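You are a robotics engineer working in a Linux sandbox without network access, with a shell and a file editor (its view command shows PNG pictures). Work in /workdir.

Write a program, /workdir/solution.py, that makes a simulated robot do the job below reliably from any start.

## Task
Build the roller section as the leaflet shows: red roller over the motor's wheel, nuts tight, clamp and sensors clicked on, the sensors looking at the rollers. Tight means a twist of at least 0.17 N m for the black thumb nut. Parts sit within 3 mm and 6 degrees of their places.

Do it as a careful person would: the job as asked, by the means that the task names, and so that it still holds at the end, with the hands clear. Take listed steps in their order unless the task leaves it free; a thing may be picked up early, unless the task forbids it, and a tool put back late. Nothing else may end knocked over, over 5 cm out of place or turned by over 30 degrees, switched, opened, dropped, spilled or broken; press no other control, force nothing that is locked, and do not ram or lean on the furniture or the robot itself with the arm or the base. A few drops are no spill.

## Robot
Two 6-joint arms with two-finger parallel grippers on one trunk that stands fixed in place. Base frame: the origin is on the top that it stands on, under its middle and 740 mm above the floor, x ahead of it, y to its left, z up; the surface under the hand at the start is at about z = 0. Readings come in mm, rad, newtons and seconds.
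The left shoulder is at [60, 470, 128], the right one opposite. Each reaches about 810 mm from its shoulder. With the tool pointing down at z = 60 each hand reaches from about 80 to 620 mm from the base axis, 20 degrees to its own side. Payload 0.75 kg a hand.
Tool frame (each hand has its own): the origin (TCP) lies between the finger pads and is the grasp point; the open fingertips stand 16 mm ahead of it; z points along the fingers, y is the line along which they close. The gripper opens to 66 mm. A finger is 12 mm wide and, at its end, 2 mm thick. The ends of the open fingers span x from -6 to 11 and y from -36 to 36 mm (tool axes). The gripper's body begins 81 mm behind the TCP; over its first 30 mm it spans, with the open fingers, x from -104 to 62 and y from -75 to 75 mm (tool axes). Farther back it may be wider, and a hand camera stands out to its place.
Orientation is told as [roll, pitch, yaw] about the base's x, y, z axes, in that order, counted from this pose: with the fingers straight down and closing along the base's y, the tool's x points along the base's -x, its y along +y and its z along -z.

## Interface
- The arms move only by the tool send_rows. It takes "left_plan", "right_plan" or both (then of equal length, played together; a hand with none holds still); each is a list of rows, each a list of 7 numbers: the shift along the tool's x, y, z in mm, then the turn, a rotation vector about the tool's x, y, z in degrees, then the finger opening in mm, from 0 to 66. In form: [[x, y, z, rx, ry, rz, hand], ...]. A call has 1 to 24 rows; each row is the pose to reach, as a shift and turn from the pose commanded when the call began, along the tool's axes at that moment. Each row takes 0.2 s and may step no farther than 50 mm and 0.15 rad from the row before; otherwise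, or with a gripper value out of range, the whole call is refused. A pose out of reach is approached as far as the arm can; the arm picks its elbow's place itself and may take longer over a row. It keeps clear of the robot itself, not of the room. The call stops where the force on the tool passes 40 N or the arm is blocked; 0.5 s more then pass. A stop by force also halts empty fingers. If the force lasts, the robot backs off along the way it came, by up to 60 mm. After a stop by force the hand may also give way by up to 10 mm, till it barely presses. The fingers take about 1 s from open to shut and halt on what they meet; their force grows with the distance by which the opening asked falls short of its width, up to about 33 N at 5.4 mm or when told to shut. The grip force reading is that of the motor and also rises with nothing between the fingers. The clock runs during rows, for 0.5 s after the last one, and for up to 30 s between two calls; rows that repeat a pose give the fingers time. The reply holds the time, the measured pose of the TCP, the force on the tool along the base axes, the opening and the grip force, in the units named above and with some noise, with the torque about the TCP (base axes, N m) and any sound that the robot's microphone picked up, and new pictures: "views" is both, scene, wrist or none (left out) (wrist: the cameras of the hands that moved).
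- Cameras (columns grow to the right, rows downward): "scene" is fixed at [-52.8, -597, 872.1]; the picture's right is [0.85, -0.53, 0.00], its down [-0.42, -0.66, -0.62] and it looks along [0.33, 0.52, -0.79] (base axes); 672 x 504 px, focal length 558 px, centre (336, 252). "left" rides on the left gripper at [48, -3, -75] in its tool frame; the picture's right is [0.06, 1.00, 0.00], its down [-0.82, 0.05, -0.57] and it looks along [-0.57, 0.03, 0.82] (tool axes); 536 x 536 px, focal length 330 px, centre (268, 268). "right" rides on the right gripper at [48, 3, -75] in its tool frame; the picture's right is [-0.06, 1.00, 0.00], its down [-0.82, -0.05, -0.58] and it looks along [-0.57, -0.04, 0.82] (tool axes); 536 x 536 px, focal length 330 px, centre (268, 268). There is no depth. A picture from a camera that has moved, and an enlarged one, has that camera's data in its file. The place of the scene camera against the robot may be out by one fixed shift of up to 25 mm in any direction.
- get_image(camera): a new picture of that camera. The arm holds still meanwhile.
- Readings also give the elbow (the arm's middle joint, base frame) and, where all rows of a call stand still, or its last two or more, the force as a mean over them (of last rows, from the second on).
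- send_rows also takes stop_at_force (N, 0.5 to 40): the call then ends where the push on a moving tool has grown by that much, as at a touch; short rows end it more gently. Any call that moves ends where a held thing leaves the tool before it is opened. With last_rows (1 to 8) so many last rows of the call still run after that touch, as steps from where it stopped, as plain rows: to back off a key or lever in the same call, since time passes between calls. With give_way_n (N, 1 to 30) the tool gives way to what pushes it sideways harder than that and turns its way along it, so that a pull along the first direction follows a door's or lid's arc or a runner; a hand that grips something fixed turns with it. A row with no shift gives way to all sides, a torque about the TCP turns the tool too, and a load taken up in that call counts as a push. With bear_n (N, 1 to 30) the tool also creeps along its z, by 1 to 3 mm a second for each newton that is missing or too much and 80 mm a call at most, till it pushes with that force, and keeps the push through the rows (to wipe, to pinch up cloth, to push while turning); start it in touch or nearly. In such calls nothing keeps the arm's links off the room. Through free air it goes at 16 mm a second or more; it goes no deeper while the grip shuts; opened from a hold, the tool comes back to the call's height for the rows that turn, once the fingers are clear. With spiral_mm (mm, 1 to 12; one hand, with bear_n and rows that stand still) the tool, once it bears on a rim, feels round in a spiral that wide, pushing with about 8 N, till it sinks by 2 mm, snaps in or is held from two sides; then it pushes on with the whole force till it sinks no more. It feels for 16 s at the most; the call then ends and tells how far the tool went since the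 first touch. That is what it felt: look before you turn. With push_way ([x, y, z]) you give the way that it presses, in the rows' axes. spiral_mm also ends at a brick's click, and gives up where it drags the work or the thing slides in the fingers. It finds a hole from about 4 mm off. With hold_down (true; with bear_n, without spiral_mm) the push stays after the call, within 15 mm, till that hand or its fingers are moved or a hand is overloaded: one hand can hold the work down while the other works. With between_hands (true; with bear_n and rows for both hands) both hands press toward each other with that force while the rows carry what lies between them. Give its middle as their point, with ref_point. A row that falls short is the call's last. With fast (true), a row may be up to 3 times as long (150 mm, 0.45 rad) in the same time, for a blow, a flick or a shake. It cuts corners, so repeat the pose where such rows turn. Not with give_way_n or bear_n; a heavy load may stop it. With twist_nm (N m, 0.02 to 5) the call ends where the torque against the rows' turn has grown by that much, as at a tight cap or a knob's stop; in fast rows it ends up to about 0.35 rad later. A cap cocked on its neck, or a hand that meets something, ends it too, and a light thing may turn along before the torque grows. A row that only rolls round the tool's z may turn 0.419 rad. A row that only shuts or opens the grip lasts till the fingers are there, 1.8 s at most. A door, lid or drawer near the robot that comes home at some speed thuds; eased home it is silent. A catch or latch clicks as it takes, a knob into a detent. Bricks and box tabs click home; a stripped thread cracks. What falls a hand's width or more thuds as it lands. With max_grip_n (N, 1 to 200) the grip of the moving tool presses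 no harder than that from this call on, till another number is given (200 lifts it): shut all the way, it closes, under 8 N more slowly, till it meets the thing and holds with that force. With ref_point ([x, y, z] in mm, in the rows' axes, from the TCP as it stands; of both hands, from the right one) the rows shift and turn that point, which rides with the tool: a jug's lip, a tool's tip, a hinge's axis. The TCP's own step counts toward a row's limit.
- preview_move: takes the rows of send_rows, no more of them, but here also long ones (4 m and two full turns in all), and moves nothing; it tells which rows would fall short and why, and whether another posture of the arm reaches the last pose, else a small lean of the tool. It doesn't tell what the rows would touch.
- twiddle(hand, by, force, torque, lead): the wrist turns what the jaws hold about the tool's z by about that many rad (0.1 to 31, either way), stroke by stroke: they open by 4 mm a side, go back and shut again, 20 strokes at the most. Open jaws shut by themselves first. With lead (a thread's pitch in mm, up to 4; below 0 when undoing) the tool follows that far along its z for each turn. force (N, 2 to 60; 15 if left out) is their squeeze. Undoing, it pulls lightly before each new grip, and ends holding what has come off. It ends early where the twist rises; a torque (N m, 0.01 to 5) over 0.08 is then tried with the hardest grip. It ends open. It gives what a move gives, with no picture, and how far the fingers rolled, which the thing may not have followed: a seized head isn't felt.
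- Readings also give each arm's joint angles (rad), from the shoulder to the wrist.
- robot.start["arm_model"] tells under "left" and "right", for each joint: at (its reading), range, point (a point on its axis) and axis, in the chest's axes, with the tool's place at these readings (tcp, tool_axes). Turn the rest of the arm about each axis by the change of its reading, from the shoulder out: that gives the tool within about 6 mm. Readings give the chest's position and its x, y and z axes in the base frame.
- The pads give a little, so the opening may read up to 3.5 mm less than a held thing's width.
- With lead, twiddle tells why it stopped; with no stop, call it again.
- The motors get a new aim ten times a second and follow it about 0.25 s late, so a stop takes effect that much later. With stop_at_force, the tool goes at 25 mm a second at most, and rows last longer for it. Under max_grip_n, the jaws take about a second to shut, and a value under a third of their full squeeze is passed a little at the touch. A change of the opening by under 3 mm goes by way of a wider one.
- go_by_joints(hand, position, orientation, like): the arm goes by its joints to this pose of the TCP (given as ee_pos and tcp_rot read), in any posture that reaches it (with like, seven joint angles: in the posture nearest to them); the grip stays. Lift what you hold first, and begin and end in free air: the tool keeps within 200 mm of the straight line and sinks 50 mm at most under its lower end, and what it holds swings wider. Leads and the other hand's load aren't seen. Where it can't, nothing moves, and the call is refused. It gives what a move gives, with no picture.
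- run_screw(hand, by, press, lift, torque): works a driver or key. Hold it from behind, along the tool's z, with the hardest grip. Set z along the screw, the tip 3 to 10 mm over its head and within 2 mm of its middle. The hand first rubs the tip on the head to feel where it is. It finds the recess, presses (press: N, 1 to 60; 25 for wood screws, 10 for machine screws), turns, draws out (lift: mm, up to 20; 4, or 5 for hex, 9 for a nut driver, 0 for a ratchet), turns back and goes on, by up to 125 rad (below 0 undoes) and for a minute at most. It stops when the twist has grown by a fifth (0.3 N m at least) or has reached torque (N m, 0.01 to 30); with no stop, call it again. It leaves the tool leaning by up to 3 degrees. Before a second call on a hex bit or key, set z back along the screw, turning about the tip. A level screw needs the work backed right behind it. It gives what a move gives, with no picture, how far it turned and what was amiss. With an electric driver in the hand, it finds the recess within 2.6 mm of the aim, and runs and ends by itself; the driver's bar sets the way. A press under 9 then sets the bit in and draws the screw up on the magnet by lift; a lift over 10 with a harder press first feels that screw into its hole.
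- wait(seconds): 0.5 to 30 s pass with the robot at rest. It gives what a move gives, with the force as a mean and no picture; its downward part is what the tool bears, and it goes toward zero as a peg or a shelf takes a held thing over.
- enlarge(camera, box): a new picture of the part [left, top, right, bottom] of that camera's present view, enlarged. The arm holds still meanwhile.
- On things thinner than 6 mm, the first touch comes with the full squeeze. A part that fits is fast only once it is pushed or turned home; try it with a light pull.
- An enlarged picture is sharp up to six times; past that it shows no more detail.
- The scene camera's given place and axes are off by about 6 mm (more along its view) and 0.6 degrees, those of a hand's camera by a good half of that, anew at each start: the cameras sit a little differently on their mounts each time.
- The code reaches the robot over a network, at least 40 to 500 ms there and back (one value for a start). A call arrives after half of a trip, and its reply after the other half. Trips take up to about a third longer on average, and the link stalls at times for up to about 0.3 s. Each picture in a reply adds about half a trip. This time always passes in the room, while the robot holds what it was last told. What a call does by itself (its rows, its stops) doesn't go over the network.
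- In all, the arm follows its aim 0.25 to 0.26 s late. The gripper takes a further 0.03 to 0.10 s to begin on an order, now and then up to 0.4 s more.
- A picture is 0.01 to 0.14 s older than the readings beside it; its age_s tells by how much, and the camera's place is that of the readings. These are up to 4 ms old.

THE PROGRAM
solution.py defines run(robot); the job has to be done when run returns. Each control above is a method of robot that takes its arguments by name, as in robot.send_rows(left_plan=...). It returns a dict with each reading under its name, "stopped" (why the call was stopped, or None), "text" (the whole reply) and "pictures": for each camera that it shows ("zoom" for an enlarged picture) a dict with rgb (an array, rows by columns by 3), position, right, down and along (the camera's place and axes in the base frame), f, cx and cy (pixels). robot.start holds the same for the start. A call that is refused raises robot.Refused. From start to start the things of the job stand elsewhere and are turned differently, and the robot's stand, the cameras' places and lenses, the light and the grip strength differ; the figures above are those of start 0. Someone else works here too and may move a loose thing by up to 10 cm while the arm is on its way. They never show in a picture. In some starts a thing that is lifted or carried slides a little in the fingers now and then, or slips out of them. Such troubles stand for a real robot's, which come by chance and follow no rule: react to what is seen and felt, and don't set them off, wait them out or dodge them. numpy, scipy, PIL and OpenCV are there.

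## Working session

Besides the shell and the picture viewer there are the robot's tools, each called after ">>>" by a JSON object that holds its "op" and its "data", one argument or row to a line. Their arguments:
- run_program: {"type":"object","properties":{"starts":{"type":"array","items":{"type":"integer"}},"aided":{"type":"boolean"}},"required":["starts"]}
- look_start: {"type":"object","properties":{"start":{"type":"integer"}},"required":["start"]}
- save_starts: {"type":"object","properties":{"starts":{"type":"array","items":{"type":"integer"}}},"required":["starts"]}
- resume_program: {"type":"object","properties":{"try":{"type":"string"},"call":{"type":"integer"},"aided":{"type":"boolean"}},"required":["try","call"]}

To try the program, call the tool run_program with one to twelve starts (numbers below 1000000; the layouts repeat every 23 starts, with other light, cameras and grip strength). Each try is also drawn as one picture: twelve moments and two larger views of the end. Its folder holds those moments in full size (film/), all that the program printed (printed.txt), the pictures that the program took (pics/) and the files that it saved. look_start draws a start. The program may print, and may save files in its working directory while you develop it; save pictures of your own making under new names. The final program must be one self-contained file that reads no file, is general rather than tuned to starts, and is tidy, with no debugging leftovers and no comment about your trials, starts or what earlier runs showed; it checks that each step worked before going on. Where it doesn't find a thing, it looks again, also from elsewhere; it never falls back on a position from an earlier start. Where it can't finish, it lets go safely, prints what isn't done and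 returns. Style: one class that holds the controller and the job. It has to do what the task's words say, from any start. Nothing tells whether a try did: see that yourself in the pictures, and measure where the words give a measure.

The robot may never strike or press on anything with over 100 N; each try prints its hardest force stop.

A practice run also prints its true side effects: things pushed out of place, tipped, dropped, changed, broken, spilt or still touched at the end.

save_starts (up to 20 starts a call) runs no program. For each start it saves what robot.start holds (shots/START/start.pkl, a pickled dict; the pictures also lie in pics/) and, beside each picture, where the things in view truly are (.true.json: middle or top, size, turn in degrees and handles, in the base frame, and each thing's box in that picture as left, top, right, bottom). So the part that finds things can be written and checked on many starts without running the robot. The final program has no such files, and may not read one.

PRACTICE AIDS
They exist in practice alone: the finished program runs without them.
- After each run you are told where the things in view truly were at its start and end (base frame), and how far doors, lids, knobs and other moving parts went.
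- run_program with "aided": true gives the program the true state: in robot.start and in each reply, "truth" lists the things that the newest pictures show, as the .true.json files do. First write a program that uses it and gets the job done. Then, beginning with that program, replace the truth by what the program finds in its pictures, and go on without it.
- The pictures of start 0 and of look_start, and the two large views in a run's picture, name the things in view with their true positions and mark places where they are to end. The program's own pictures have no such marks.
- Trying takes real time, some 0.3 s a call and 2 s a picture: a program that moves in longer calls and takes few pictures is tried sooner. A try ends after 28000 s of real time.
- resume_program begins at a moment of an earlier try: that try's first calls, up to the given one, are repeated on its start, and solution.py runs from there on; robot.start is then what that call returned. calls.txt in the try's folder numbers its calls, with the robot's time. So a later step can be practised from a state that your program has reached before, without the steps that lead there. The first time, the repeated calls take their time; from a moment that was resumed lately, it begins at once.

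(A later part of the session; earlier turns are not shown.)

```bash
cd /workdir/src; cat b_vision.py bb_spot.py
```

```text
# ------------------------------------------------------------------------------------- pictures
def as_picture(raw):
    rgb = np.asarray(raw["rgb"])
    axes = Rotation.from_matrix(np.array([raw["right"], raw["down"], raw["along"]], float).T).as_matrix()
    return Bag(f=float(raw["f"]), centre=np.array([raw["cx"], raw["cy"]], float), size=np.array(rgb.shape[1::-1]),
               soft=cv2.GaussianBlur(rgb.astype(np.float32), (0, 0), 0.7), told=pose(raw["position"], axes))


def project(picture, points):
    """Pixel places of points that are given in camera axes."""
    return picture.f * points[..., :2] / np.maximum(points[..., 2:], 1e-3) + picture.centre


def rays(picture, pixels):
    pixels = np.asarray(pixels, float)
    return np.concatenate([(pixels - picture.centre) / picture.f, np.ones(pixels.shape[:-1] + (1,))], -1)


def pierce(s, origin, directions):
    """Where rays enter and leave a solid, and the normal where they enter."""
    if s.radius is None:
        slope = directions @ s.planes[:, :3].T
        t = -(s.planes[:, :3] @ origin + s.planes[:, 3]) / np.where(np.abs(slope) < 1e-9, 1e-9, slope)
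        enter = np.where(slope < -1e-9, t, -1e9)
        return enter.max(1), np.where(slope >= -1e-9, t, 1e9).min(1), s.planes[enter.argmax(1), :3]
    start = origin - s.a
    h, slope = start @ s.axis, directions @ s.axis + 1e-12
    o, d = start - h * s.axis, directions - slope[:, None] * s.axis
    a, b = (d * d).sum(1) + 1e-12, d @ o
    square = b * b - a * (o @ o - s.radius ** 2)
    root = np.sqrt(np.maximum(square, 0))
    side, ends = (-b - root) / a, np.array([-h / slope, (length(s.b - s.a) - h) / slope])
    face = np.where((side > ends.min(0))[:, None], (o + side[:, None] * d) / s.radius,
                    -np.sign(slope)[:, None] * s.axis)
    return np.maximum(side, ends.min(0)), np.where(square > 0, np.minimum((-b + root) / a, ends.max(0)), -1e9), face


def trace(scene, picture, pixels):
    """What each pixel's ray meets first: depth, paint, number of the solid, and surface normal."""
    directions = rays(picture, pixels)
    n = len(directions)
    depth, paint, solid, normal = np.full(n, 1e6), np.zeros(n, int), np.full(n, -1), np.zeros((n, 3))
    number = -1
    for model, T in scene:
        origin, local = inv(T)[:3, 3], directions @ T[:3, :3]
        for s in model.solids:
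            number += 1
            seen = put(T, s.corners)
            if seen[:, 2].max() < 1:
                continue
            i = np.arange(n)
            if seen[:, 2].min() > 1:
                uv = project(picture, seen)
                (u0, v0), (u1, v1), (u, v) = uv.min(0) - 2, uv.max(0) + 2, pixels.T
                i = np.flatnonzero((u > u0) & (u < u1) & (v > v0) & (v < v1))
            if len(i):
                near, far, face = pierce(s, origin, local[i])
                hit = (near < far) & (near > 0) & (near < depth[i])
                i = i[hit]
                depth[i], paint[i], solid[i], normal[i] = near[hit], s.paint, number, face[hit] @ T[:3, :3].T
    return depth, paint, solid, normal


def outline_rows(model, eye):
    """The edge points of a model, and those on the sides of its rods as seen from the eye."""
    rows = [model.rows]
    for k, s in enumerate(model.solids):
        if s.radius is None:
            continue
        off = eye - s.a - ((eye - s.a) @ s.axis) * s.axis
        n = int(round(length(s.b - s.a))) * 2 - 1
        if length(off) < 1.2 * s.radius or n < 2:
            continue
        cos, serial = s.radius / length(off), np.arange(n)[:, None]
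        for side in (-1, 1):
            out = cos * unit(off) + side * np.sqrt(1 - cos * cos) * np.cross(s.axis, unit(off))
            points = s.a + s.radius * out + (serial + 1) / (n + 1) * (s.b - s.a)
            rows.append(np.hstack([c + np.zeros((n, 1)) for c in (points, s.axis, out, out, k, serial - n // 2, 0)]))
    return np.vstack(rows)


def rounded(rows, eye):
    """Where edge points appear, given that the edges are rounded off."""
    points, ways, a, b = (rows[:, k:k + 3] for k in (0, 3, 6, 9))
    view = points - eye
    out = unit(np.cross(ways, view))
    out *= np.sign((out * (a + b)).sum(1))[:, None]
    crease = ((a * view).sum(1) * (b * view).sum(1) > 0)[:, None]
    return points + rows[:, 14:] * (np.where(crease, unit(a + b), out) - (a + b) / (1.001 + (a * b).sum(1))[:, None])


def visible_edges(picture, model, T, others, gap=5.0):
    """Points on the model's edges that this picture should show, with the paints on both sides."""
    eye = inv(T)[:3, 3]
    rows = outline_rows(model, eye)
    seen = put(T, rows[:, :3])
    uv = project(picture, seen)
    along = project(picture, seen + 0.5 * rows[:, 3:6] @ T[:3, :3].T) - uv
    every = np.maximum(1, np.round(gap / (length(along) + 1e-6)))
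    facing = np.minimum(*(((rows[:, :3] - eye) * rows[:, k:k + 3]).sum(1) for k in (6, 9))) < 0.5
    inside = (seen[:, 2] > 15) & (uv > 4).all(1) & (uv < picture.size - 4).all(1)
    i = np.flatnonzero(inside & facing & (rows[:, 13] % every == 0))
    far, across = seen[i, 2], unit(along[i]) @ np.array([[0, 1.0], [-1, 0]])
    probes = uv[i] + np.array([-2.5, -0.4, 0.4, 2.5])[:, None, None] * across
    hits = trace([(model, T)] + list(others), picture, probes.reshape(-1, 2))
    depth, paint, solid, normal = (a.reshape((4, len(i)) + a.shape[1:]) for a in hits)
    own = (solid[1:3] == rows[i, 12]).any(0)
    front = depth[1:3].min(0) > far - 1.5 - 8 * far / picture.f
    bent = (normal[1] * normal[2]).sum(1) < 0.6
    clear = (paint[0] == paint[1]) & (paint[2] == paint[3]) & (paint != PAINT["hidden"]).all(0)
    k = own & front & clear & ((paint[1] != paint[2]) | bent)
    points = rounded(rows[i[k]], eye)
    mine = (solid[1:3, k] >= 0) & (solid[1:3, k] < len(model.solids))
    return Bag(points=points, uv=project(picture, put(T, points)), across=across[k], before=paint[1][k],
               after=paint[2][k], outward=1.0 * mine[0] - mine[1], index=i[k])


def find_edges(picture, e, reach):
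    """Along each point's normal: where the best edges of the expected colours lie, and how good they are."""
    offsets = np.arange(-reach - 3, reach + 4, dtype=np.float32)
    along = e.across @ np.array([[0, 1.0], [-1, 0]])
    grid = (e.uv - 0.5)[:, None] + offsets[:, None] * e.across[:, None]
    line = sum(cv2.remap(picture.soft, (grid + t * along[:, None]).astype(np.float32), None, cv2.INTER_LINEAR,
                         borderMode=cv2.BORDER_REPLICATE) for t in (-1.5, 0, 1.5)) / 3
    slope = length((line[:, 2:] - line[:, :-2]) @ OPPONENT.T)
    left, middle, right = slope[:, 1:-3], slope[:, 2:-2], slope[:, 3:-1]
    peak = (middle >= left) & (middle > right)
    place = offsets[3:-3] + np.where(peak, 0.5 * (left - right) / np.minimum(left - 2 * middle + right, -1e-6), 0)
    tint, weights = np.log(line + 12) @ OPPONENT.T, np.array([0.25, 1, 1])
    change = tint[:, 5:-1] + tint[:, 6:] - tint[:, 1:-5] - tint[:, :-6]
    expected = (TINT[e.after] - TINT[e.before]) * weights
    agree = (unit(change * weights) * unit(expected)[:, None]).sum(2)
    sure = np.clip(length(expected) / 0.17, 0, 1)[:, None]
    match = sure * (0.05 + 0.95 * np.clip(agree, 0, 1) ** 2) + (1 - sure) * 0.5 * unit(change)[..., 0] ** 2
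    strength = (middle / (line[:, 3:-3].mean(2) + 40)) ** 2
    standing = 0.4 + 0.6 * middle / (middle.max(1, keepdims=True) + 1e-6)
    quality = peak * match * standing * strength / (strength + 0.06 ** 2)
    best = np.argsort(-quality, axis=1)[:, :5]
    e.offset, e.quality, e.sure = np.take_along_axis(place, best, 1), np.take_along_axis(quality, best, 1), sure[:, 0]


def gather(picture, model, T, others, cov, most):
    """Edge candidates, searched as far as the covariance asks for. A seventh slope lets the outline swell."""
    e = visible_edges(picture, model, T, others)
    if len(e.uv) < 3:
        return None
    seen = put(T, e.points)
    scale = picture.f / seen[:, 2:]
    pull = np.c_[e.across, -(e.across * seen[:, :2]).sum(1) / seen[:, 2]] * scale @ T[:3, :3]
    e.slopes = np.c_[pull, np.cross(e.points, pull), e.outward[:, None] * np.hypot(0.25, 0.1 * scale)]
    e.blur = np.hypot(0.5, 0.1 * scale[:, 0])
    doubt = np.sqrt(((e.slopes @ cov) * e.slopes).sum(1))
    find_edges(picture, e, int(np.clip(2.5 * np.percentile(doubt, 80) + 3, 4, most)))
    return e


def settle(e, steps, lean, information, widths):
    """Robust least squares from several starting steps at once, with a shrinking tolerance."""
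    outer = (e.slopes[:, :, None] * e.slopes[:, None]).reshape(-1, 49)
    worth = min(1.0, 60 / len(e.blur))
    for width in widths:
        tolerance = np.hypot(e.blur, width)
        miss = e.offset - (steps @ e.slopes.T)[..., None]
        belief = e.quality * np.exp(-0.5 * (miss / tolerance[:, None]) ** 2)
        total = belief.sum(2)
        weight = worth * total / (total + 0.15) / tolerance ** 2
        miss = (belief * miss).sum(2) / (total + 1e-9)
        normal = (weight @ outer).reshape(-1, 7, 7)
        pull = (weight * miss) @ e.slopes - (steps + lean) @ information
        steps = steps + np.linalg.solve(normal + information, pull[..., None])[..., 0]
    merit = worth * np.log(total + 0.15).sum(1) - 0.5 * (((steps + lean) @ information) * (steps + lean)).sum(1)
    k = merit.argmax()
    return steps[k], normal[k], total[k]


def fit(picture, model, guess, cov, others=(), search=None):
    """The pose of a model in camera axes, from its edges and a guess with this covariance.

    Its support is the share of the expected edges that were found; search narrows where they are sought.
    """
    T, information = guess, block_diag(np.linalg.inv(cov), 1)
    doubt = np.linalg.inv(information if search is None else information + block_diag(np.linalg.inv(search), 0))
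    draws = np.random.default_rng(0).standard_normal((40, 7))
    result = Bag(T=guess, cov=cov, support=0.0, count=0, slopes=np.zeros((1, 6)))
    for most, tries, rounds in ((40, 40, 9), (14, 8, 6), (6, 0, 2)):
        e = gather(picture, model, T, others, doubt, most)
        if e is None:
            break
        wide = np.sqrt(np.median(((e.slopes @ doubt) * e.slopes).sum(1)))
        starts = np.vstack([np.zeros(7), draws[:tries] @ np.linalg.cholesky(doubt).T])
        widths = np.r_[np.geomspace(np.clip(0.6 * wide, 0.6, 10), 0.5, rounds), 0, 0, 0]
        move, normal, total = settle(e, starts, np.r_[six(inv(guess) @ T), 0], information, widths)
        T, after = T @ step(move[:6]), np.linalg.inv(normal + information)
        doubt = doubt * 0.06 + after
        support = (e.sure * np.clip(total / 0.25, 0, 1)).sum() / (e.sure.sum() + 3)
        result = Bag(T=T, cov=after[:6, :6], support=support, count=int(e.sure.sum()), slopes=e.slopes[:, :6], swell=move[6])
    return result


def likeness(picture):
    """For each paint, how well each pixel of the halved picture matches it (0 to 1). The mat is the reference."""
    tint = np.log(cv2.resize(picture.soft, None, fx=0.5, fy=0.5, interpolation=cv2.INTER_AREA) + 12) @ OPPONENT.T
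    teal = length((tint - TINT[PAINT["mat"]])[..., 1:]) < 0.25
    if teal.mean() > 0.02:
        tint -= (np.median(tint[teal], 0) - TINT[PAINT["mat"]]) * (0.6, 0.2, 0.8)
    tint, cost = tint.astype(np.float32), []
    for bright, *colour in TINT:
        depth, hue = np.hypot(*colour), np.arctan2(colour[1], colour[0])
        lighter = tint[..., 0] - bright
        deeper = tint[..., 1] * np.cos(hue) + tint[..., 2] * np.sin(hue) - depth * (1 + 0.4 * np.minimum(lighter, 0.3))
        aside = tint[..., 2] * np.cos(hue) - tint[..., 1] * np.sin(hue)
        cost.append((lighter / 0.38) ** 2 + (deeper / (0.05 + 0.2 * depth)) ** 2 + (aside / (0.05 + 0.04 * depth)) ** 2)
    cost = np.array(cost, np.float32)
    return np.exp(-(cost - np.minimum(cost.min(0), 9)) / 4)


def draw(canvas, outlines, values):
    for uv, value in zip(outlines, values):
        corners = np.round(16 * np.clip(uv - 0.5, -4e3, 4e3)).astype(np.int32)
        cv2.fillConvexPoly(canvas, cv2.convexHull(corners), value, shift=4)
    return canvas


def on_level(picture, camera, pixel, height):
    """The point at this height that a pixel shows."""
    ray = camera[:3, :3] @ rays(picture, pixel)
    return camera[:3, 3] + ray * (height - camera[2, 3]) / min(ray[2], -1e-3)


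def uncovered(picture, scene):
    """The pixels of the halved picture that none of these things cover."""
    seen = [put(T, s.corners) for model, T in scene for s in model.solids if s.paint != PAINT["tray"]]
    outlines = [project(picture, np.c_[c[:, :2], np.maximum(c[:, 2], 4)]) / 2 for c in seen if c[:, 2].max() > 4]
    return cv2.erode(draw(np.ones(picture.size[::-1] // 2, np.uint8), outlines, itertools.repeat(0)), np.ones((3, 3)))


def in_sight(picture, model, T, others):
    """The share of a model that the picture shows, with these other things about."""
    seen = put(T, model.rows[::max(1, len(model.rows) // 150), :3])
    uv = project(picture, seen)
    inside = (seen[:, 2] > 15) & (uv > 0).all(1) & (uv < picture.size).all(1)
    return (trace(others, picture, uv[inside])[0] > seen[inside, 2] - 6).sum() / len(seen)


def match_outline(picture, camera, free, kind, pixel, lies):
    """Of these ways to lie near a pixel, the one whose coloured outline matches best: its score, pose and pixel."""
    model, view = kind.model, inv(camera)
    middle = (model.corners.min(0) + model.corners.max(0)) / 2
    size = length(np.ptp(model.corners, axis=0)) * picture.f
    size /= put(view, on_level(picture, camera, pixel, put(lies[0], middle)[2]))[2]
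    scale = min(1.0, 56 / size)
    half = int(0.6 * size * scale) + 4
    room = half + int(0.35 * size * scale) + 2
    crop = np.array([[2 * scale, 0, 0], [0, 2 * scale, 0]]) + np.outer(room - 0.5 - (pixel - 1) * scale, (0, 0, 1))
    cut = lambda image: cv2.warpAffine(cv2.blur(image, (max(1, round(0.5 / scale)),) * 2), crop, (2 * room, 2 * room))
    maps = {p: cut((2 * picture.likeness[p] - 1) * free) for p in {s.paint for s in model.solids}}
    around = cut(picture.likeness[kind.paint] * free)
    best = -np.inf, None, None
    for lie in lies:
        centre = put(lie, middle)
        T = pose(on_level(picture, camera, pixel, centre[2]) - centre) @ lie
        solids = sorted(model.solids, key=lambda s: put(T, s.corners)[:, 2].max())
        outlines = [(project(picture, put(view @ T, s.corners)) - pixel) * scale + half for s in solids]
        drawn = draw(np.zeros((2 * half, 2 * half), np.uint8), outlines, [s.paint for s in solids])
        inside = (drawn > 0).astype(np.float32)
        ring = cv2.dilate(inside, np.ones((7, 7))) - cv2.dilate(inside, np.ones((3, 3)))
        score = sum(cv2.matchTemplate(image, (drawn == p).astype(np.float32), cv2.TM_CCORR) for p, image in maps.items())
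        score = score / (inside.sum() + 1) - cv2.matchTemplate(around, ring, cv2.TM_CCORR) / (ring.sum() + 1)
        _, top, _, at = cv2.minMaxLoc(score)
        if top > best[0]:
            found = pixel + (np.array(at) - (room - half)) / scale
            best = top, pose(on_level(picture, camera, found, centre[2]) - centre) @ lie, found
    return best


def spot(picture, camera, scene, kind):
    """Rough poses of the things of this kind in a picture, the likeliest first; scene is what is known already."""
    if not hasattr(picture, "likeness"):
        picture.likeness = likeness(picture)
    free = uncovered(picture, scene)
    patch = np.sort(np.ptp(np.vstack([s.corners for s in kind.model.solids if s.paint == kind.paint]), axis=0))
    extent = np.sort(np.ptp(kind.model.corners, axis=0))
    blobs = ((picture.likeness[kind.paint] * free) > 0.55).astype(np.uint8)
    _, _, stats, centres = cv2.connectedComponentsWithStats(cv2.morphologyEx(blobs, cv2.MORPH_CLOSE, np.ones((3, 3))))
    yaw_step = min(15.0, 60 * extent[0] / extent[2] + 1)
    found = []
    for area, pixel in zip(stats[1:, 4], 2 * centres[1:] + 1):
        at = on_level(picture, camera, pixel, kind.rests[0] + 10)
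        area *= (2 * put(inv(camera), at)[2] / picture.f) ** 2
        if not (on_table(at) and 0.08 * patch[1] * patch[2] < area < 3 * extent[1] * extent[2]):
            continue
        for rest in kind.rests:
            lies = [flat(0, 0, rest, yaw) for yaw in np.arange(0, kind.period, yaw_step)]
            score, T, near = match_outline(picture, camera, free, kind, pixel, lies)
            if score > -0.1:
                lies = [flat(0, 0, rest, yaw_of(T) + k * yaw_step / 2) for k in (-2, -1, 0, 1, 2)]
                found.append(match_outline(picture, camera, free, kind, near, lies)[:2])
    return [T for score, T in sorted(found, key=lambda hit: -hit[0]) if score > 0]


def on_table(at):
    return 40 < at[0] < 720 and abs(at[1]) < 640
```

```bash
cd /workdir/src; cat c1_belief.py c2_move.py
```

```text
# ------------------------------------------------------------------------------------------ job
STIFFNESS = np.array([43.0, 265.0, 227.0, 10.0, 37.0, 10.4])  # N m/rad of each joint's servo
SAG = np.array([0.0, 2.45, 1.9, 10.0, 3.0, 0.0]) * 1e-3  # rad per N m of weight
FRICTION = np.array([2.2, 10.0, 6.6, 2.5, 3.0, 2.9]) * 1e-3  # rad that an aim must lead for the joint to move
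SCATTER = np.array([1.1, 1.2, 2.2, 1.8, 2.0, 1.8]) * 1e-3  # rad by which a small move misses
DRAG_COV = np.array([np.diag([f / 2, f / 4]) ** 2 for f in FRICTION])  # of the middle and the size of that lead
SLACK = spread(0.6, 0.15)  # what the arm's model leaves unexplained
SLIP = spread((4, 0.7, 4), (2, 10, 2))  # how a part may slide in the fingers
GRIP = spread(0.3, (1.0, 1.0, 0.5))  # how a part may settle in the fingers as it is lifted
WIDE, PLAY, GAP = 66.0, 12.0, 3.5  # the widest opening, that to spare around a part, the height of the last look
STROKE, TIGHT = np.radians(92), 0.23  # how far a nut is turned at a time, and the twist (N m) that ends it
TRIES = 5
NUDGES = [(0, 0), (0, 0), (0.7, 0), (-0.7, 0), (0, 0.6), (0, -0.6), (0, 0), (1.4, 0), (-1.4, 0),
          (0.8, 0.8), (-0.8, -0.8), (0.8, -0.8), (-0.8, 0.8)]  # where to feel for a seat, along the tool's x and y
PLACES = [(460, 210, 0), (530, 400, 0), (350, 350, 0), (200, 300, 0), (290, 250, 90), (290, 420, 30), (420, 330, 60),
          (600, 330, 0), (170, 200, 60), (170, 40, 0), (450, 60, 0), (420, 500, 0)]  # where to look: x, y and yaw


class RollerSection:
    """The controller and the job. A step that fails raises RuntimeError."""

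    def __init__(self, robot):
        self.robot = robot
        self.cov, self.nodes = np.zeros((0, 0)), []
        self.arms = [self.new_arm(side) for side in ("left", "right")]
        self.plate = self.new_node(np.eye(4), SLACK, name="plate", kind=PLATE, known=False)
        self.parts = [self.new_node(np.eye(4), SLACK, name=name, kind=kind, known=False, seat=None, home=None)
                      for name, kind in KINDS.items() for _ in range(kind.count)]
        self.clicked, self.done = False, 0
        self.read(robot.start)

    # ------------------------------------------------------------ what is believed
    def new_node(self, T, cov, parent=None, **more):
        """A pose in the filter, told in its parent's axes."""
        node = Bag(T=T, parent=parent, span=slice(len(self.cov), len(self.cov) + len(cov)), **more)
        self.cov = block_diag(self.cov, cov)
        self.nodes.append(node)
        return node

    def new_arm(self, side):
        start = self.robot.start
        arm = Bag(side=side, sign=1 if side == "left" else -1, chain=read_chain(start, side), q=None, aim=None,
                  opening=WIDE, held=None, grasp=None, parked=False, margin=0.0)
        arm.foot, arm.drag, arm.drag_cov = arm.chain.point[0] * (1, 1, 0), np.zeros((6, 2)), DRAG_COV.copy()
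        arm.mount = inv(self.tool_reading(start, side)) @ as_picture(start["pictures"][side]).told
        errors = np.r_[np.radians([0.7, 0.7, 0.7, 2, 2, 2.5]), [0.004] * 6, np.radians([0.05, 0.2, 0.5, 0.5])]
        arm.wrist = self.new_node(None, np.diag(errors ** 2), arm=arm, errors=np.zeros(len(errors)))
        arm.tool = self.new_node(np.eye(4), SLACK, arm.wrist)
        arm.camera = self.new_node(arm.mount, spread((2.6, 2.6, 5), 0.22), arm.tool)
        return arm

    def bend(self, arm, q):
        """How the true joint angles depend on the arm's error terms."""
        return np.c_[np.eye(6), np.diag(q - arm.chain.at), np.diag(weight_torques(arm.chain, q))[:, 1:5]]

    def slopes(self, node):
        """A node's pose in the base frame, and its Jacobian by the filter's state."""
        G = np.zeros((6, len(self.cov)))
        if node is None:
            return np.eye(4), G
        if node.T is None:
            bend = self.bend(node.arm, node.arm.q)
            T, J, _ = forward(node.arm.chain, node.arm.q + bend @ node.errors)
            G[:, node.span] = adjoint(pose(turn=T[:3, :3].T)) @ J @ bend
            return T, G
        T, G = self.slopes(node.parent)
        G = adjoint(inv(node.T)) @ G
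        G[:, node.span] += np.eye(6)
        return T @ node.T, G

    def where(self, node):
        return self.slopes(node)[0]

    def relative(self, node, viewer):
        """A node's pose in another's axes, with its Jacobian."""
        (A, GA), (B, GB) = self.slopes(viewer), self.slopes(node)
        T = inv(A) @ B
        return T, GB - adjoint(inv(T)) @ GA

    def loosen(self, node, cov):
        self.cov[node.span, node.span] += cov

    def restart(self, node, parent, T, cov):
        """Forgets what was believed about a node."""
        node.parent, node.T = parent, T
        self.cov[node.span] = self.cov[:, node.span] = 0
        self.loosen(node, cov)

    def attach(self, node, parent):
        """From now on the node moves with this parent."""
        A = np.eye(len(self.cov))
        node.T, A[node.span] = self.relative(node, parent)
        node.parent, self.cov = parent, A @ self.cov @ A.T

    def things(self):
        return [node for node in [self.plate] + self.parts if node.known]

    def loose(self, name=None):
        """The known parts that lie about."""
        return [part for part in self.parts if part.known and part.parent is None and name in (None, part.name)]

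    def scene(self, arm, but=None):
        """The fingers and the known things, in the axes of the arm's camera. Rollers lie on a dark tray."""
        view = inv(self.where(arm.camera))
        scene = [(fingers(round(arm.width * 2) / 2), inv(arm.camera.T))]
        scene += [(node.kind.model, view @ self.where(node)) for node in self.things() if node is not but]
        for part in self.loose():
            if ON_TRAY in part.kind.rests and abs(part.T[2, 3] - ON_TRAY) < 2:
                scene.append((TRAY, view @ flat(*part.T[:2, 3], 0, yaw_of(part.T @ turned(z=90)) - 90)))
        return scene

    def measure(self, arm, picture, node, more=0.0, search=None):
        """Fits a node's model to a picture, where the filter expects it; more widens that expectation."""
        T, H = self.relative(node, arm.camera)
        if node is arm.tool:
            model, others = fingers(round(arm.width, 1), "black"), self.scene(arm)[1:]
        else:
            model, others = node.kind.model, self.scene(arm, node)
        S = H @ self.cov @ H.T + more + spread(0.02, 0.005)
        found = fit(picture, model, T, S, others, search)
        found.node, found.more, found.H, found.S, found.move = node, more, H, S, six(inv(T) @ found.T)
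        return found

    def accept(self, found):
        """Takes a measurement into the filter."""
        self.loosen(found.node, found.more)
        gain = self.cov @ found.H.T @ np.linalg.inv(found.S)
        change = gain @ found.move
        self.cov -= gain @ (found.S - found.cov) @ gain.T
        self.cov = (self.cov + self.cov.T) / 2
        for node in self.nodes:
            if node.T is None:
                node.errors = node.errors + change[node.span]
            else:
                node.T = node.T @ step(change[node.span])

    def observe(self, arm, picture, node, least=0.55, search=None):
        """Measures a node and, where the picture bears it out, takes that in."""
        found = self.measure(arm, picture, node, search=search)
        if found.support > least:
            self.accept(found)
        return found.support > least

    def follow(self, arm, picture, part, more):
        """Measures a part that should have stayed put but may have shifted, with this covariance. Returns its support."""
        firm, free = self.measure(arm, picture, part), self.measure(arm, picture, part, more)
        pixels = np.percentile(np.abs(free.slopes @ six(inv(firm.T) @ free.T)), 90)
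        found = free if free.support > firm.support + (0.05 if pixels > 1.5 else 0.12) else firm
        if found.support > 0.3:
            self.accept(found)
        return found.support

    # ------------------------------------------------------------ readings and pictures
    @staticmethod
    def tool_reading(reply, side):
        return pose(reply[side + "_ee_pos"], Rotation.from_euler("xyz", reply[side + "_tcp_rot"]).as_matrix() @ TOOL_DOWN)

    def read(self, reply):
        """Takes in a reply's readings; the joint angles are sharpened by the tool's pose."""
        self.reply = reply
        for sound in re.findall(r"snap|pop", str(reply.get("heard"))):
            self.clicked = sound == "snap"
        for arm in self.arms:
            q = np.array(reply[arm.side + "_joint angles"], float)[JOINTS]
            T, J, _ = forward(arm.chain, q)
            weights = np.r_[[1 / 0.07] * 3, [1 / 0.0006] * 3]
            rows = np.vstack([J * weights[:, None], np.eye(6) / 0.0005])
            miss = np.r_[between(T, self.tool_reading(reply, arm.side)) * weights, np.zeros(6)]
            self.arrive(arm, q + np.linalg.lstsq(rows, miss, rcond=None)[0])
            arm.width = float(reply[arm.side + "_width"])
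        return reply

    def arrive(self, arm, q):
        """The farther an arm has gone, the less its local errors are known."""
        if arm.q is not None:
            gone = length((q - arm.q) * (1.5, 1.5, 0.7, 1, 0.7, 0.4))
            keep, span = np.exp(-gone / 0.8), arm.tool.span
            arm.tool.T = step(six(arm.tool.T) * keep)
            self.cov[span] *= keep
            self.cov[:, span] *= keep
            self.loosen(arm.tool, (1 - keep ** 2) * SLACK)
            arm.drag_cov += DRAG_COV * (0.004 + 0.24 * min(gone, 1))
        arm.q = q

    def look(self, arm):
        """A new picture of the hand's camera, with fresh readings."""
        self.read(self.robot.send_rows(**{arm.side + "_plan": [[0, 0, 0, 0, 0, 0, arm.opening]]}, views="wrist"))
        return as_picture(self.reply["pictures"][arm.side])
    # ------------------------------------------------------------ moving
    def joints_for(self, arm, T, near=None):
        """The joint readings at which the tool truly has this pose, or None."""
        chain, goal, q = arm.chain, T @ inv(arm.tool.T), near
        if near is None:
            q = np.array([0.0, 0.2, 1.3, 0.0, 1.6, 0.0])
            heading = lambda P: np.arctan2(*(P[:2, 3] - chain.point[0, :2])[::-1])
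            q[0] = (heading(goal) - heading(forward(chain, q)[0])) * chain.axis[0, 2]
            now, J, _ = forward(chain, q)
            q[ROLL] = between(now, goal)[3:] @ J[3:, ROLL]
        true = backward(chain, goal, q)
        if true is None:
            return None
        if near is None:
            true[ROLL] = wrap(true[ROLL], 2 * np.pi)
        q = true - arm.wrist.errors[:6]
        return true - self.bend(arm, q) @ arm.wrist.errors

    def reaches(self, arm, T, elbow=0.6):
        """The joint readings for a pose that is well within reach, or None. The upper arm mustn't lean far back."""
        q = self.joints_for(arm, T)
        if q is not None and q[ELBOW] > elbow and q[SHOULDER] > -0.75:
            if (q > arm.chain.limits[:, 0] + 0.1).all() and (q < arm.chain.limits[:, 1] - 0.1).all():
                return q
        return None

    def foot_gap(self, arm, q, opening):
        """How far the fingers are from the zone round the arm's foot that the robot keeps them out of."""
        roots = [(x, s * (13 + opening / 2), -36.5) for x in (-12.5, 12.5) for s in (-1, 1)]
        points = put(forward(arm.chain, q)[0], roots) - arm.foot
        return np.hypot(length(points[:, :2]), np.maximum(points[:, 2] - 55, 0)).min() - 127 - arm.margin

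    def aim_for(self, arm, q, way=0.0):
        """The joint aims that hold the arm at q, or that bring it there against friction going this way."""
        return q - SAG * weight_torques(arm.chain, q) - arm.drag[:, 0] + way * (FRICTION + arm.drag[:, 1])

    def send(self, arm, aims, **options):
        """Plays joint aims as rows."""
        poses = [arm.aim]
        for aim in aims:
            last = poses[-1]
            change = six(inv(last) @ forward(arm.chain, aim)[0])
            n = int(max(length(change[:3]) / 48, length(change[3:]) / (0.42 if "fast" in options else 0.14))) + 1
            poses += [last @ step(change * k / n) for k in range(1, n + 1)]
        for k in range(1, len(poses), 20):
            rows = [six(inv(arm.aim) @ T) * np.r_[1, 1, 1, [180 / np.pi] * 3] for T in poses[k:k + 20]]
            plan = [[float(v) for v in row] + [arm.opening] for row in rows]
            self.read(self.robot.send_rows(**{arm.side + "_plan": plan}, **options))
            arm.aim, arm.parked = poses[k:k + 20][-1], False
            if self.reply["stopped"] or "out of reach" in self.reply["text"]:
                arm.aim = self.tool_reading(self.reply, arm.side)
                arm.margin += 5 * (self.foot_gap(arm, arm.q, arm.opening) < 20)
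                raise RuntimeError(f"the {arm.side} arm didn't get there: {self.reply['stopped'] or 'out of reach'}")

    def jump(self, arm, q):
        """Goes to these joint readings by the robot's own path, which also makes the commanded pose known."""
        T = forward(arm.chain, self.aim_for(arm, q))[0]
        angles = Rotation.from_matrix(T[:3, :3] @ TOOL_DOWN).as_euler("xyz")
        self.read(self.robot.go_by_joints(hand=arm.side, position=T[:3, 3].tolist(), orientation=angles.tolist(),
                                          like=np.insert(q, 2, 0.0).tolist()))
        arm.aim = self.tool_reading(self.reply, arm.side) if self.reply["stopped"] else T

    def start_afresh(self, arm, lift):
        """Lifts the tool, makes sure of its commanded pose and forgets what was learned about the friction."""
        with contextlib.suppress(RuntimeError):
            self.move(arm, raised(self.where(arm.tool), lift), pace=10, free=False)
        arm.drag, arm.drag_cov = np.zeros((6, 2)), DRAG_COV.copy()
        self.jump(arm, arm.q)

    def drive(self, arm, path, free=True):
        """Leads the joints along a path and leaves them in the middle of their friction. In free air it learns it."""
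        aims, way, last, begin = [], np.zeros(6), arm.q, arm.q
        for q in path:
            moves = np.abs(q - last) > 3e-4
            way, last = np.where(moves, np.sign(q - last), way), np.where(moves, q, last)
            aims.append(self.aim_for(arm, q, way))
        self.send(arm, aims + [aims[-1]] * 2 + [self.aim_for(arm, path[-1])])
        for j in np.flatnonzero(way * free):
            slope, cov = np.array([1.0, -way[j]]), arm.drag_cov[j]
            noise = SCATTER[j] * (1 if abs(path[-1][j] - begin[j]) < 0.03 else 2)
            gain = cov @ slope / (slope @ cov @ slope + noise ** 2)
            arm.drag[j] += gain * np.clip(arm.q[j] - path[-1][j], -FRICTION[j] - noise, FRICTION[j] + noise)
            arm.drag[j, 1] = np.clip(arm.drag[j, 1], -0.6 * FRICTION[j], FRICTION[j])
            cov -= np.outer(gain, slope @ cov)

    def line(self, arm, q, A, B, pace):
        """Joint readings along the straight line from pose A, at q, to pose B or as near as the arm reaches."""
        inward = unit((arm.chain.point[0] - B[:3, 3]) * (1, 1, 0))
        ends = (self.joints_for(arm, pose(inward * short) @ B) for short in range(0, 80, 8))
        end = next((end for end in ends if end is not None and end[ELBOW] > 0.35), None)
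        if end is None:
            raise RuntimeError(f"the {arm.side} arm can't reach there")
        turn = max(np.abs(end - q).max(), length(between(A, B)[3:]))
        n = int(1.3 * max(length(B[:3, 3] - A[:3, 3]) / pace, turn / 0.13)) + 2
        path, first, last = [], *(forward(arm.chain, at)[0] for at in (q, end))
        for t in np.arange(1, n) / n:
            t -= 0.05 * np.sin(2 * np.pi * t)
            near = q + t * (end - q)
            T = pose(first[:3, 3] + t * (last[:3, 3] - first[:3, 3]), forward(arm.chain, near)[0][:3, :3])
            found = backward(arm.chain, T, near)
            path.append(near if found is None else found)
        return path + [end]

    def move(self, arm, *goals, pace=35.0, free=True):
        """Takes the tool through these poses along straight lines."""
        path, A = [arm.q], self.where(arm.tool)
        for B in goals:
            path += self.line(arm, path[-1], A, B, pace)
            A = B
        self.drive(arm, path[1:], free)

    def servo(self, arm, goal, points=((0, 0, 0),), tolerance=0.4, gap=0.0):
        """Lines these points of the tool up with where they are at the goal, which a dip by the gap then reaches.

        Small moves scatter, so it uses few joints and goes on till one comes out well.
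        """
        arms = np.asarray(points, float) @ goal[:3, :3].T
        rows = [np.c_[np.eye(3), -skew(r)] / [[tolerance], [tolerance], [1.5]] / np.sqrt(len(arms)) for r in arms]
        rows = np.vstack(rows + [np.c_[np.zeros((3, 3)), np.eye(3) / np.radians(1.5)]])
        for count in range(20):
            J = forward(arm.chain, arm.q)[1]
            swing, height = J[:, SHOULDER] / J[2, SHOULDER], np.eye(6)[2]
            W = np.vstack([rows - np.outer(rows @ swing, height), height / 1.8])
            miss = W @ (between(self.where(arm.tool), goal) + gap * swing)
            if length(miss) < 1 + 0.04 * count + 0.2 * max(0, count - 12):
                return
            options = []
            for chosen in list(itertools.product((False, True), repeat=6))[1:]:
                j, change = np.flatnonzero(chosen), np.zeros(6)
                A = W @ J[:, j]
                change[j] = np.linalg.lstsq(A, miss, rcond=None)[0]
                options.append((length(A @ change[j] - miss) ** 2 + 0.5 * ((A * SCATTER[j]) ** 2).sum(), change))
            self.drive(arm, [arm.q + min(options, key=lambda option: option[0])[1]])
        raise RuntimeError(f"the {arm.side} arm doesn't settle")

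    def dip(self, arm, depth):
        """Lowers the tool by the shoulder alone, so that the other joints stay where they are."""
        change = -depth / forward(arm.chain, arm.q)[1][2, SHOULDER] * np.eye(6)[SHOULDER]
        self.drive(arm, [arm.q + change * t for t in (0.5, 1.0)], free=depth < 0)

    def bearing(self, arm, force):
        """The joint aims at which the tool, where it stands, pushes straight down with this force (N)."""
        lead = -force * forward(arm.chain, arm.q)[1][2] * 1e-3 / STIFFNESS
        return self.aim_for(arm, arm.q, np.clip(lead / FRICTION, -1, 1) * (np.arange(6) < 3)) + lead

    def press(self, arm, force):
        """Pushes down, then eases off to a light touch, slowly enough that the hand doesn't spring up."""
        self.send(arm, [self.bearing(arm, force * t) for t in (0.2, 0.4, 0.6, 0.8, 1, 1, 1)])
        self.send(arm, [self.bearing(arm, light) for light in np.linspace(force, 2, 7)[1:]])

    def roll(self, arm, angle, force=0.0):
        """Turns the upright tool clockwise, pushing down with this force. Returns the twist (N m) that it meets."""
        way = -np.sign(forward(arm.chain, arm.q)[1][5, ROLL])
        aim = self.bearing(arm, force) + way * angle * np.eye(6)[ROLL]
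        self.send(arm, [aim] * 2, fast=True)
        return way * (aim - self.aim_for(arm, arm.q))[ROLL] * STIFFNESS[ROLL]

    def set_fingers(self, arm, opening):
        arm.opening = float(opening)
        self.read(self.robot.send_rows(**{arm.side + "_plan": [[0, 0, 0, 0, 0, 0, arm.opening]]}))

    def relief(self):
        """The height of the known things on a 5 mm grid, widened by a margin."""
        things = [node for node in self.things() if all(node is not arm.held for arm in self.arms)]
        solids = [put(T, s.corners) for node in things for T in [self.where(node)] for s in node.kind.model.solids]
        solids.sort(key=lambda corners: corners[:, 2].max())
        heights = draw(np.zeros((300, 180), np.float32), [c[:, :2] / 5 + (10, 150) for c in solids],
                       [float(c[:, 2].max()) for c in solids])
        return cv2.dilate(heights, cv2.getStructuringElement(cv2.MORPH_ELLIPSE, (9, 9)))

    def headroom(self, arm, A, B):
        """The height at which the tool, with what it holds, clears everything between two poses."""
        points = np.array([(x, s * (max(arm.width, arm.opening) / 2 + y), z)
                           for s in (-1, 0, 1) for x, y, z in ((3, 2, 16), (-12, 14, -15), (15, 14, -15))])
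        if arm.held:
            points = np.vstack([points, put(arm.held.T, arm.held.kind.model.rows[::20, :3])])
        relief, need = self.relief(), 0.0
        q = self.joints_for(arm, A)
        poses = [A, B] + [forward(arm.chain, at)[0] for at in self.line(arm, arm.q if q is None else q, A, B, 20)]
        for T in poses:
            P = put(T, points)
            column, row = np.clip(P[:, :2] / 5 + (10, 150), 0, (179, 299)).astype(int).T
            floor = np.maximum(relief[row, column], 25 if arm.held else 60)
            need = max(need, (floor - P[:, 2]).max() + T[2, 3] + 16)
        return need

    def route(self, arm, goal):
        """Poses that lead up as far as needed, across, and down to the goal, keeping wide of the leaflet and the foot."""
        way = [self.where(arm.tool), goal]
        if length(way[0][:2, 3] - goal[:2, 3]) > 80:
            for T in way[:]:
                out = (T[:3, 3] - arm.foot) * (1, 1, 0)
                if T[0, 3] > 500 or length(out) < 190:
                    way.insert(-1, pose((440 - T[0, 3], 0, 0) if T[0, 3] > 500 else unit(out) * 215 - out) @ T)
        height = max(self.headroom(arm, A, B) for A, B in zip(way, way[1:]))
        high = [raised(T, max(0, height - T[2, 3])) for T in way]
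        return high[int(way[0][2, 3] > height - 3):-1] + high[-1:] * int(goal[2, 3] < height - 3) + [goal]

    def travel(self, arm, goal):
        """Takes an arm to the goal, with the other one out of its way."""
        for other in self.arms:
            if other is not arm:
                self.park(other)
        self.move(arm, *self.route(arm, goal))

    def park(self, arm):
        if not arm.parked:
            goal = flat(290, 400 * arm.sign, 190, -20 * arm.sign) @ pose(turn=TOOL_DOWN)
            self.move(arm, *self.route(arm, goal))
            arm.parked = True

    def view(self, arm, at, distance, yaw=0.0, pitches=(10, 0, -10, -20, -30), lean=0.0):
        """Takes the camera to where it has this point in the clear part of its picture; False if it can't."""
        ray = arm.camera.T[:3, :3] @ unit(np.array([0, -0.33, 1.0]))
        for pitch in pitches:
            R = (turned(z=yaw) @ turned(lean, pitch))[:3, :3] @ TOOL_DOWN
            T = pose(at - R @ (arm.camera.T[:3, 3] + distance * ray), R)
            q, room = self.reaches(arm, T), clearance(KEEP_OFF, put(T, hand_points(WIDE))).min()
            if q is not None and min(room, self.foot_gap(arm, q, WIDE)) > 15:
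                arm.opening = WIDE
                self.travel(arm, T)
                return True
        return False
```

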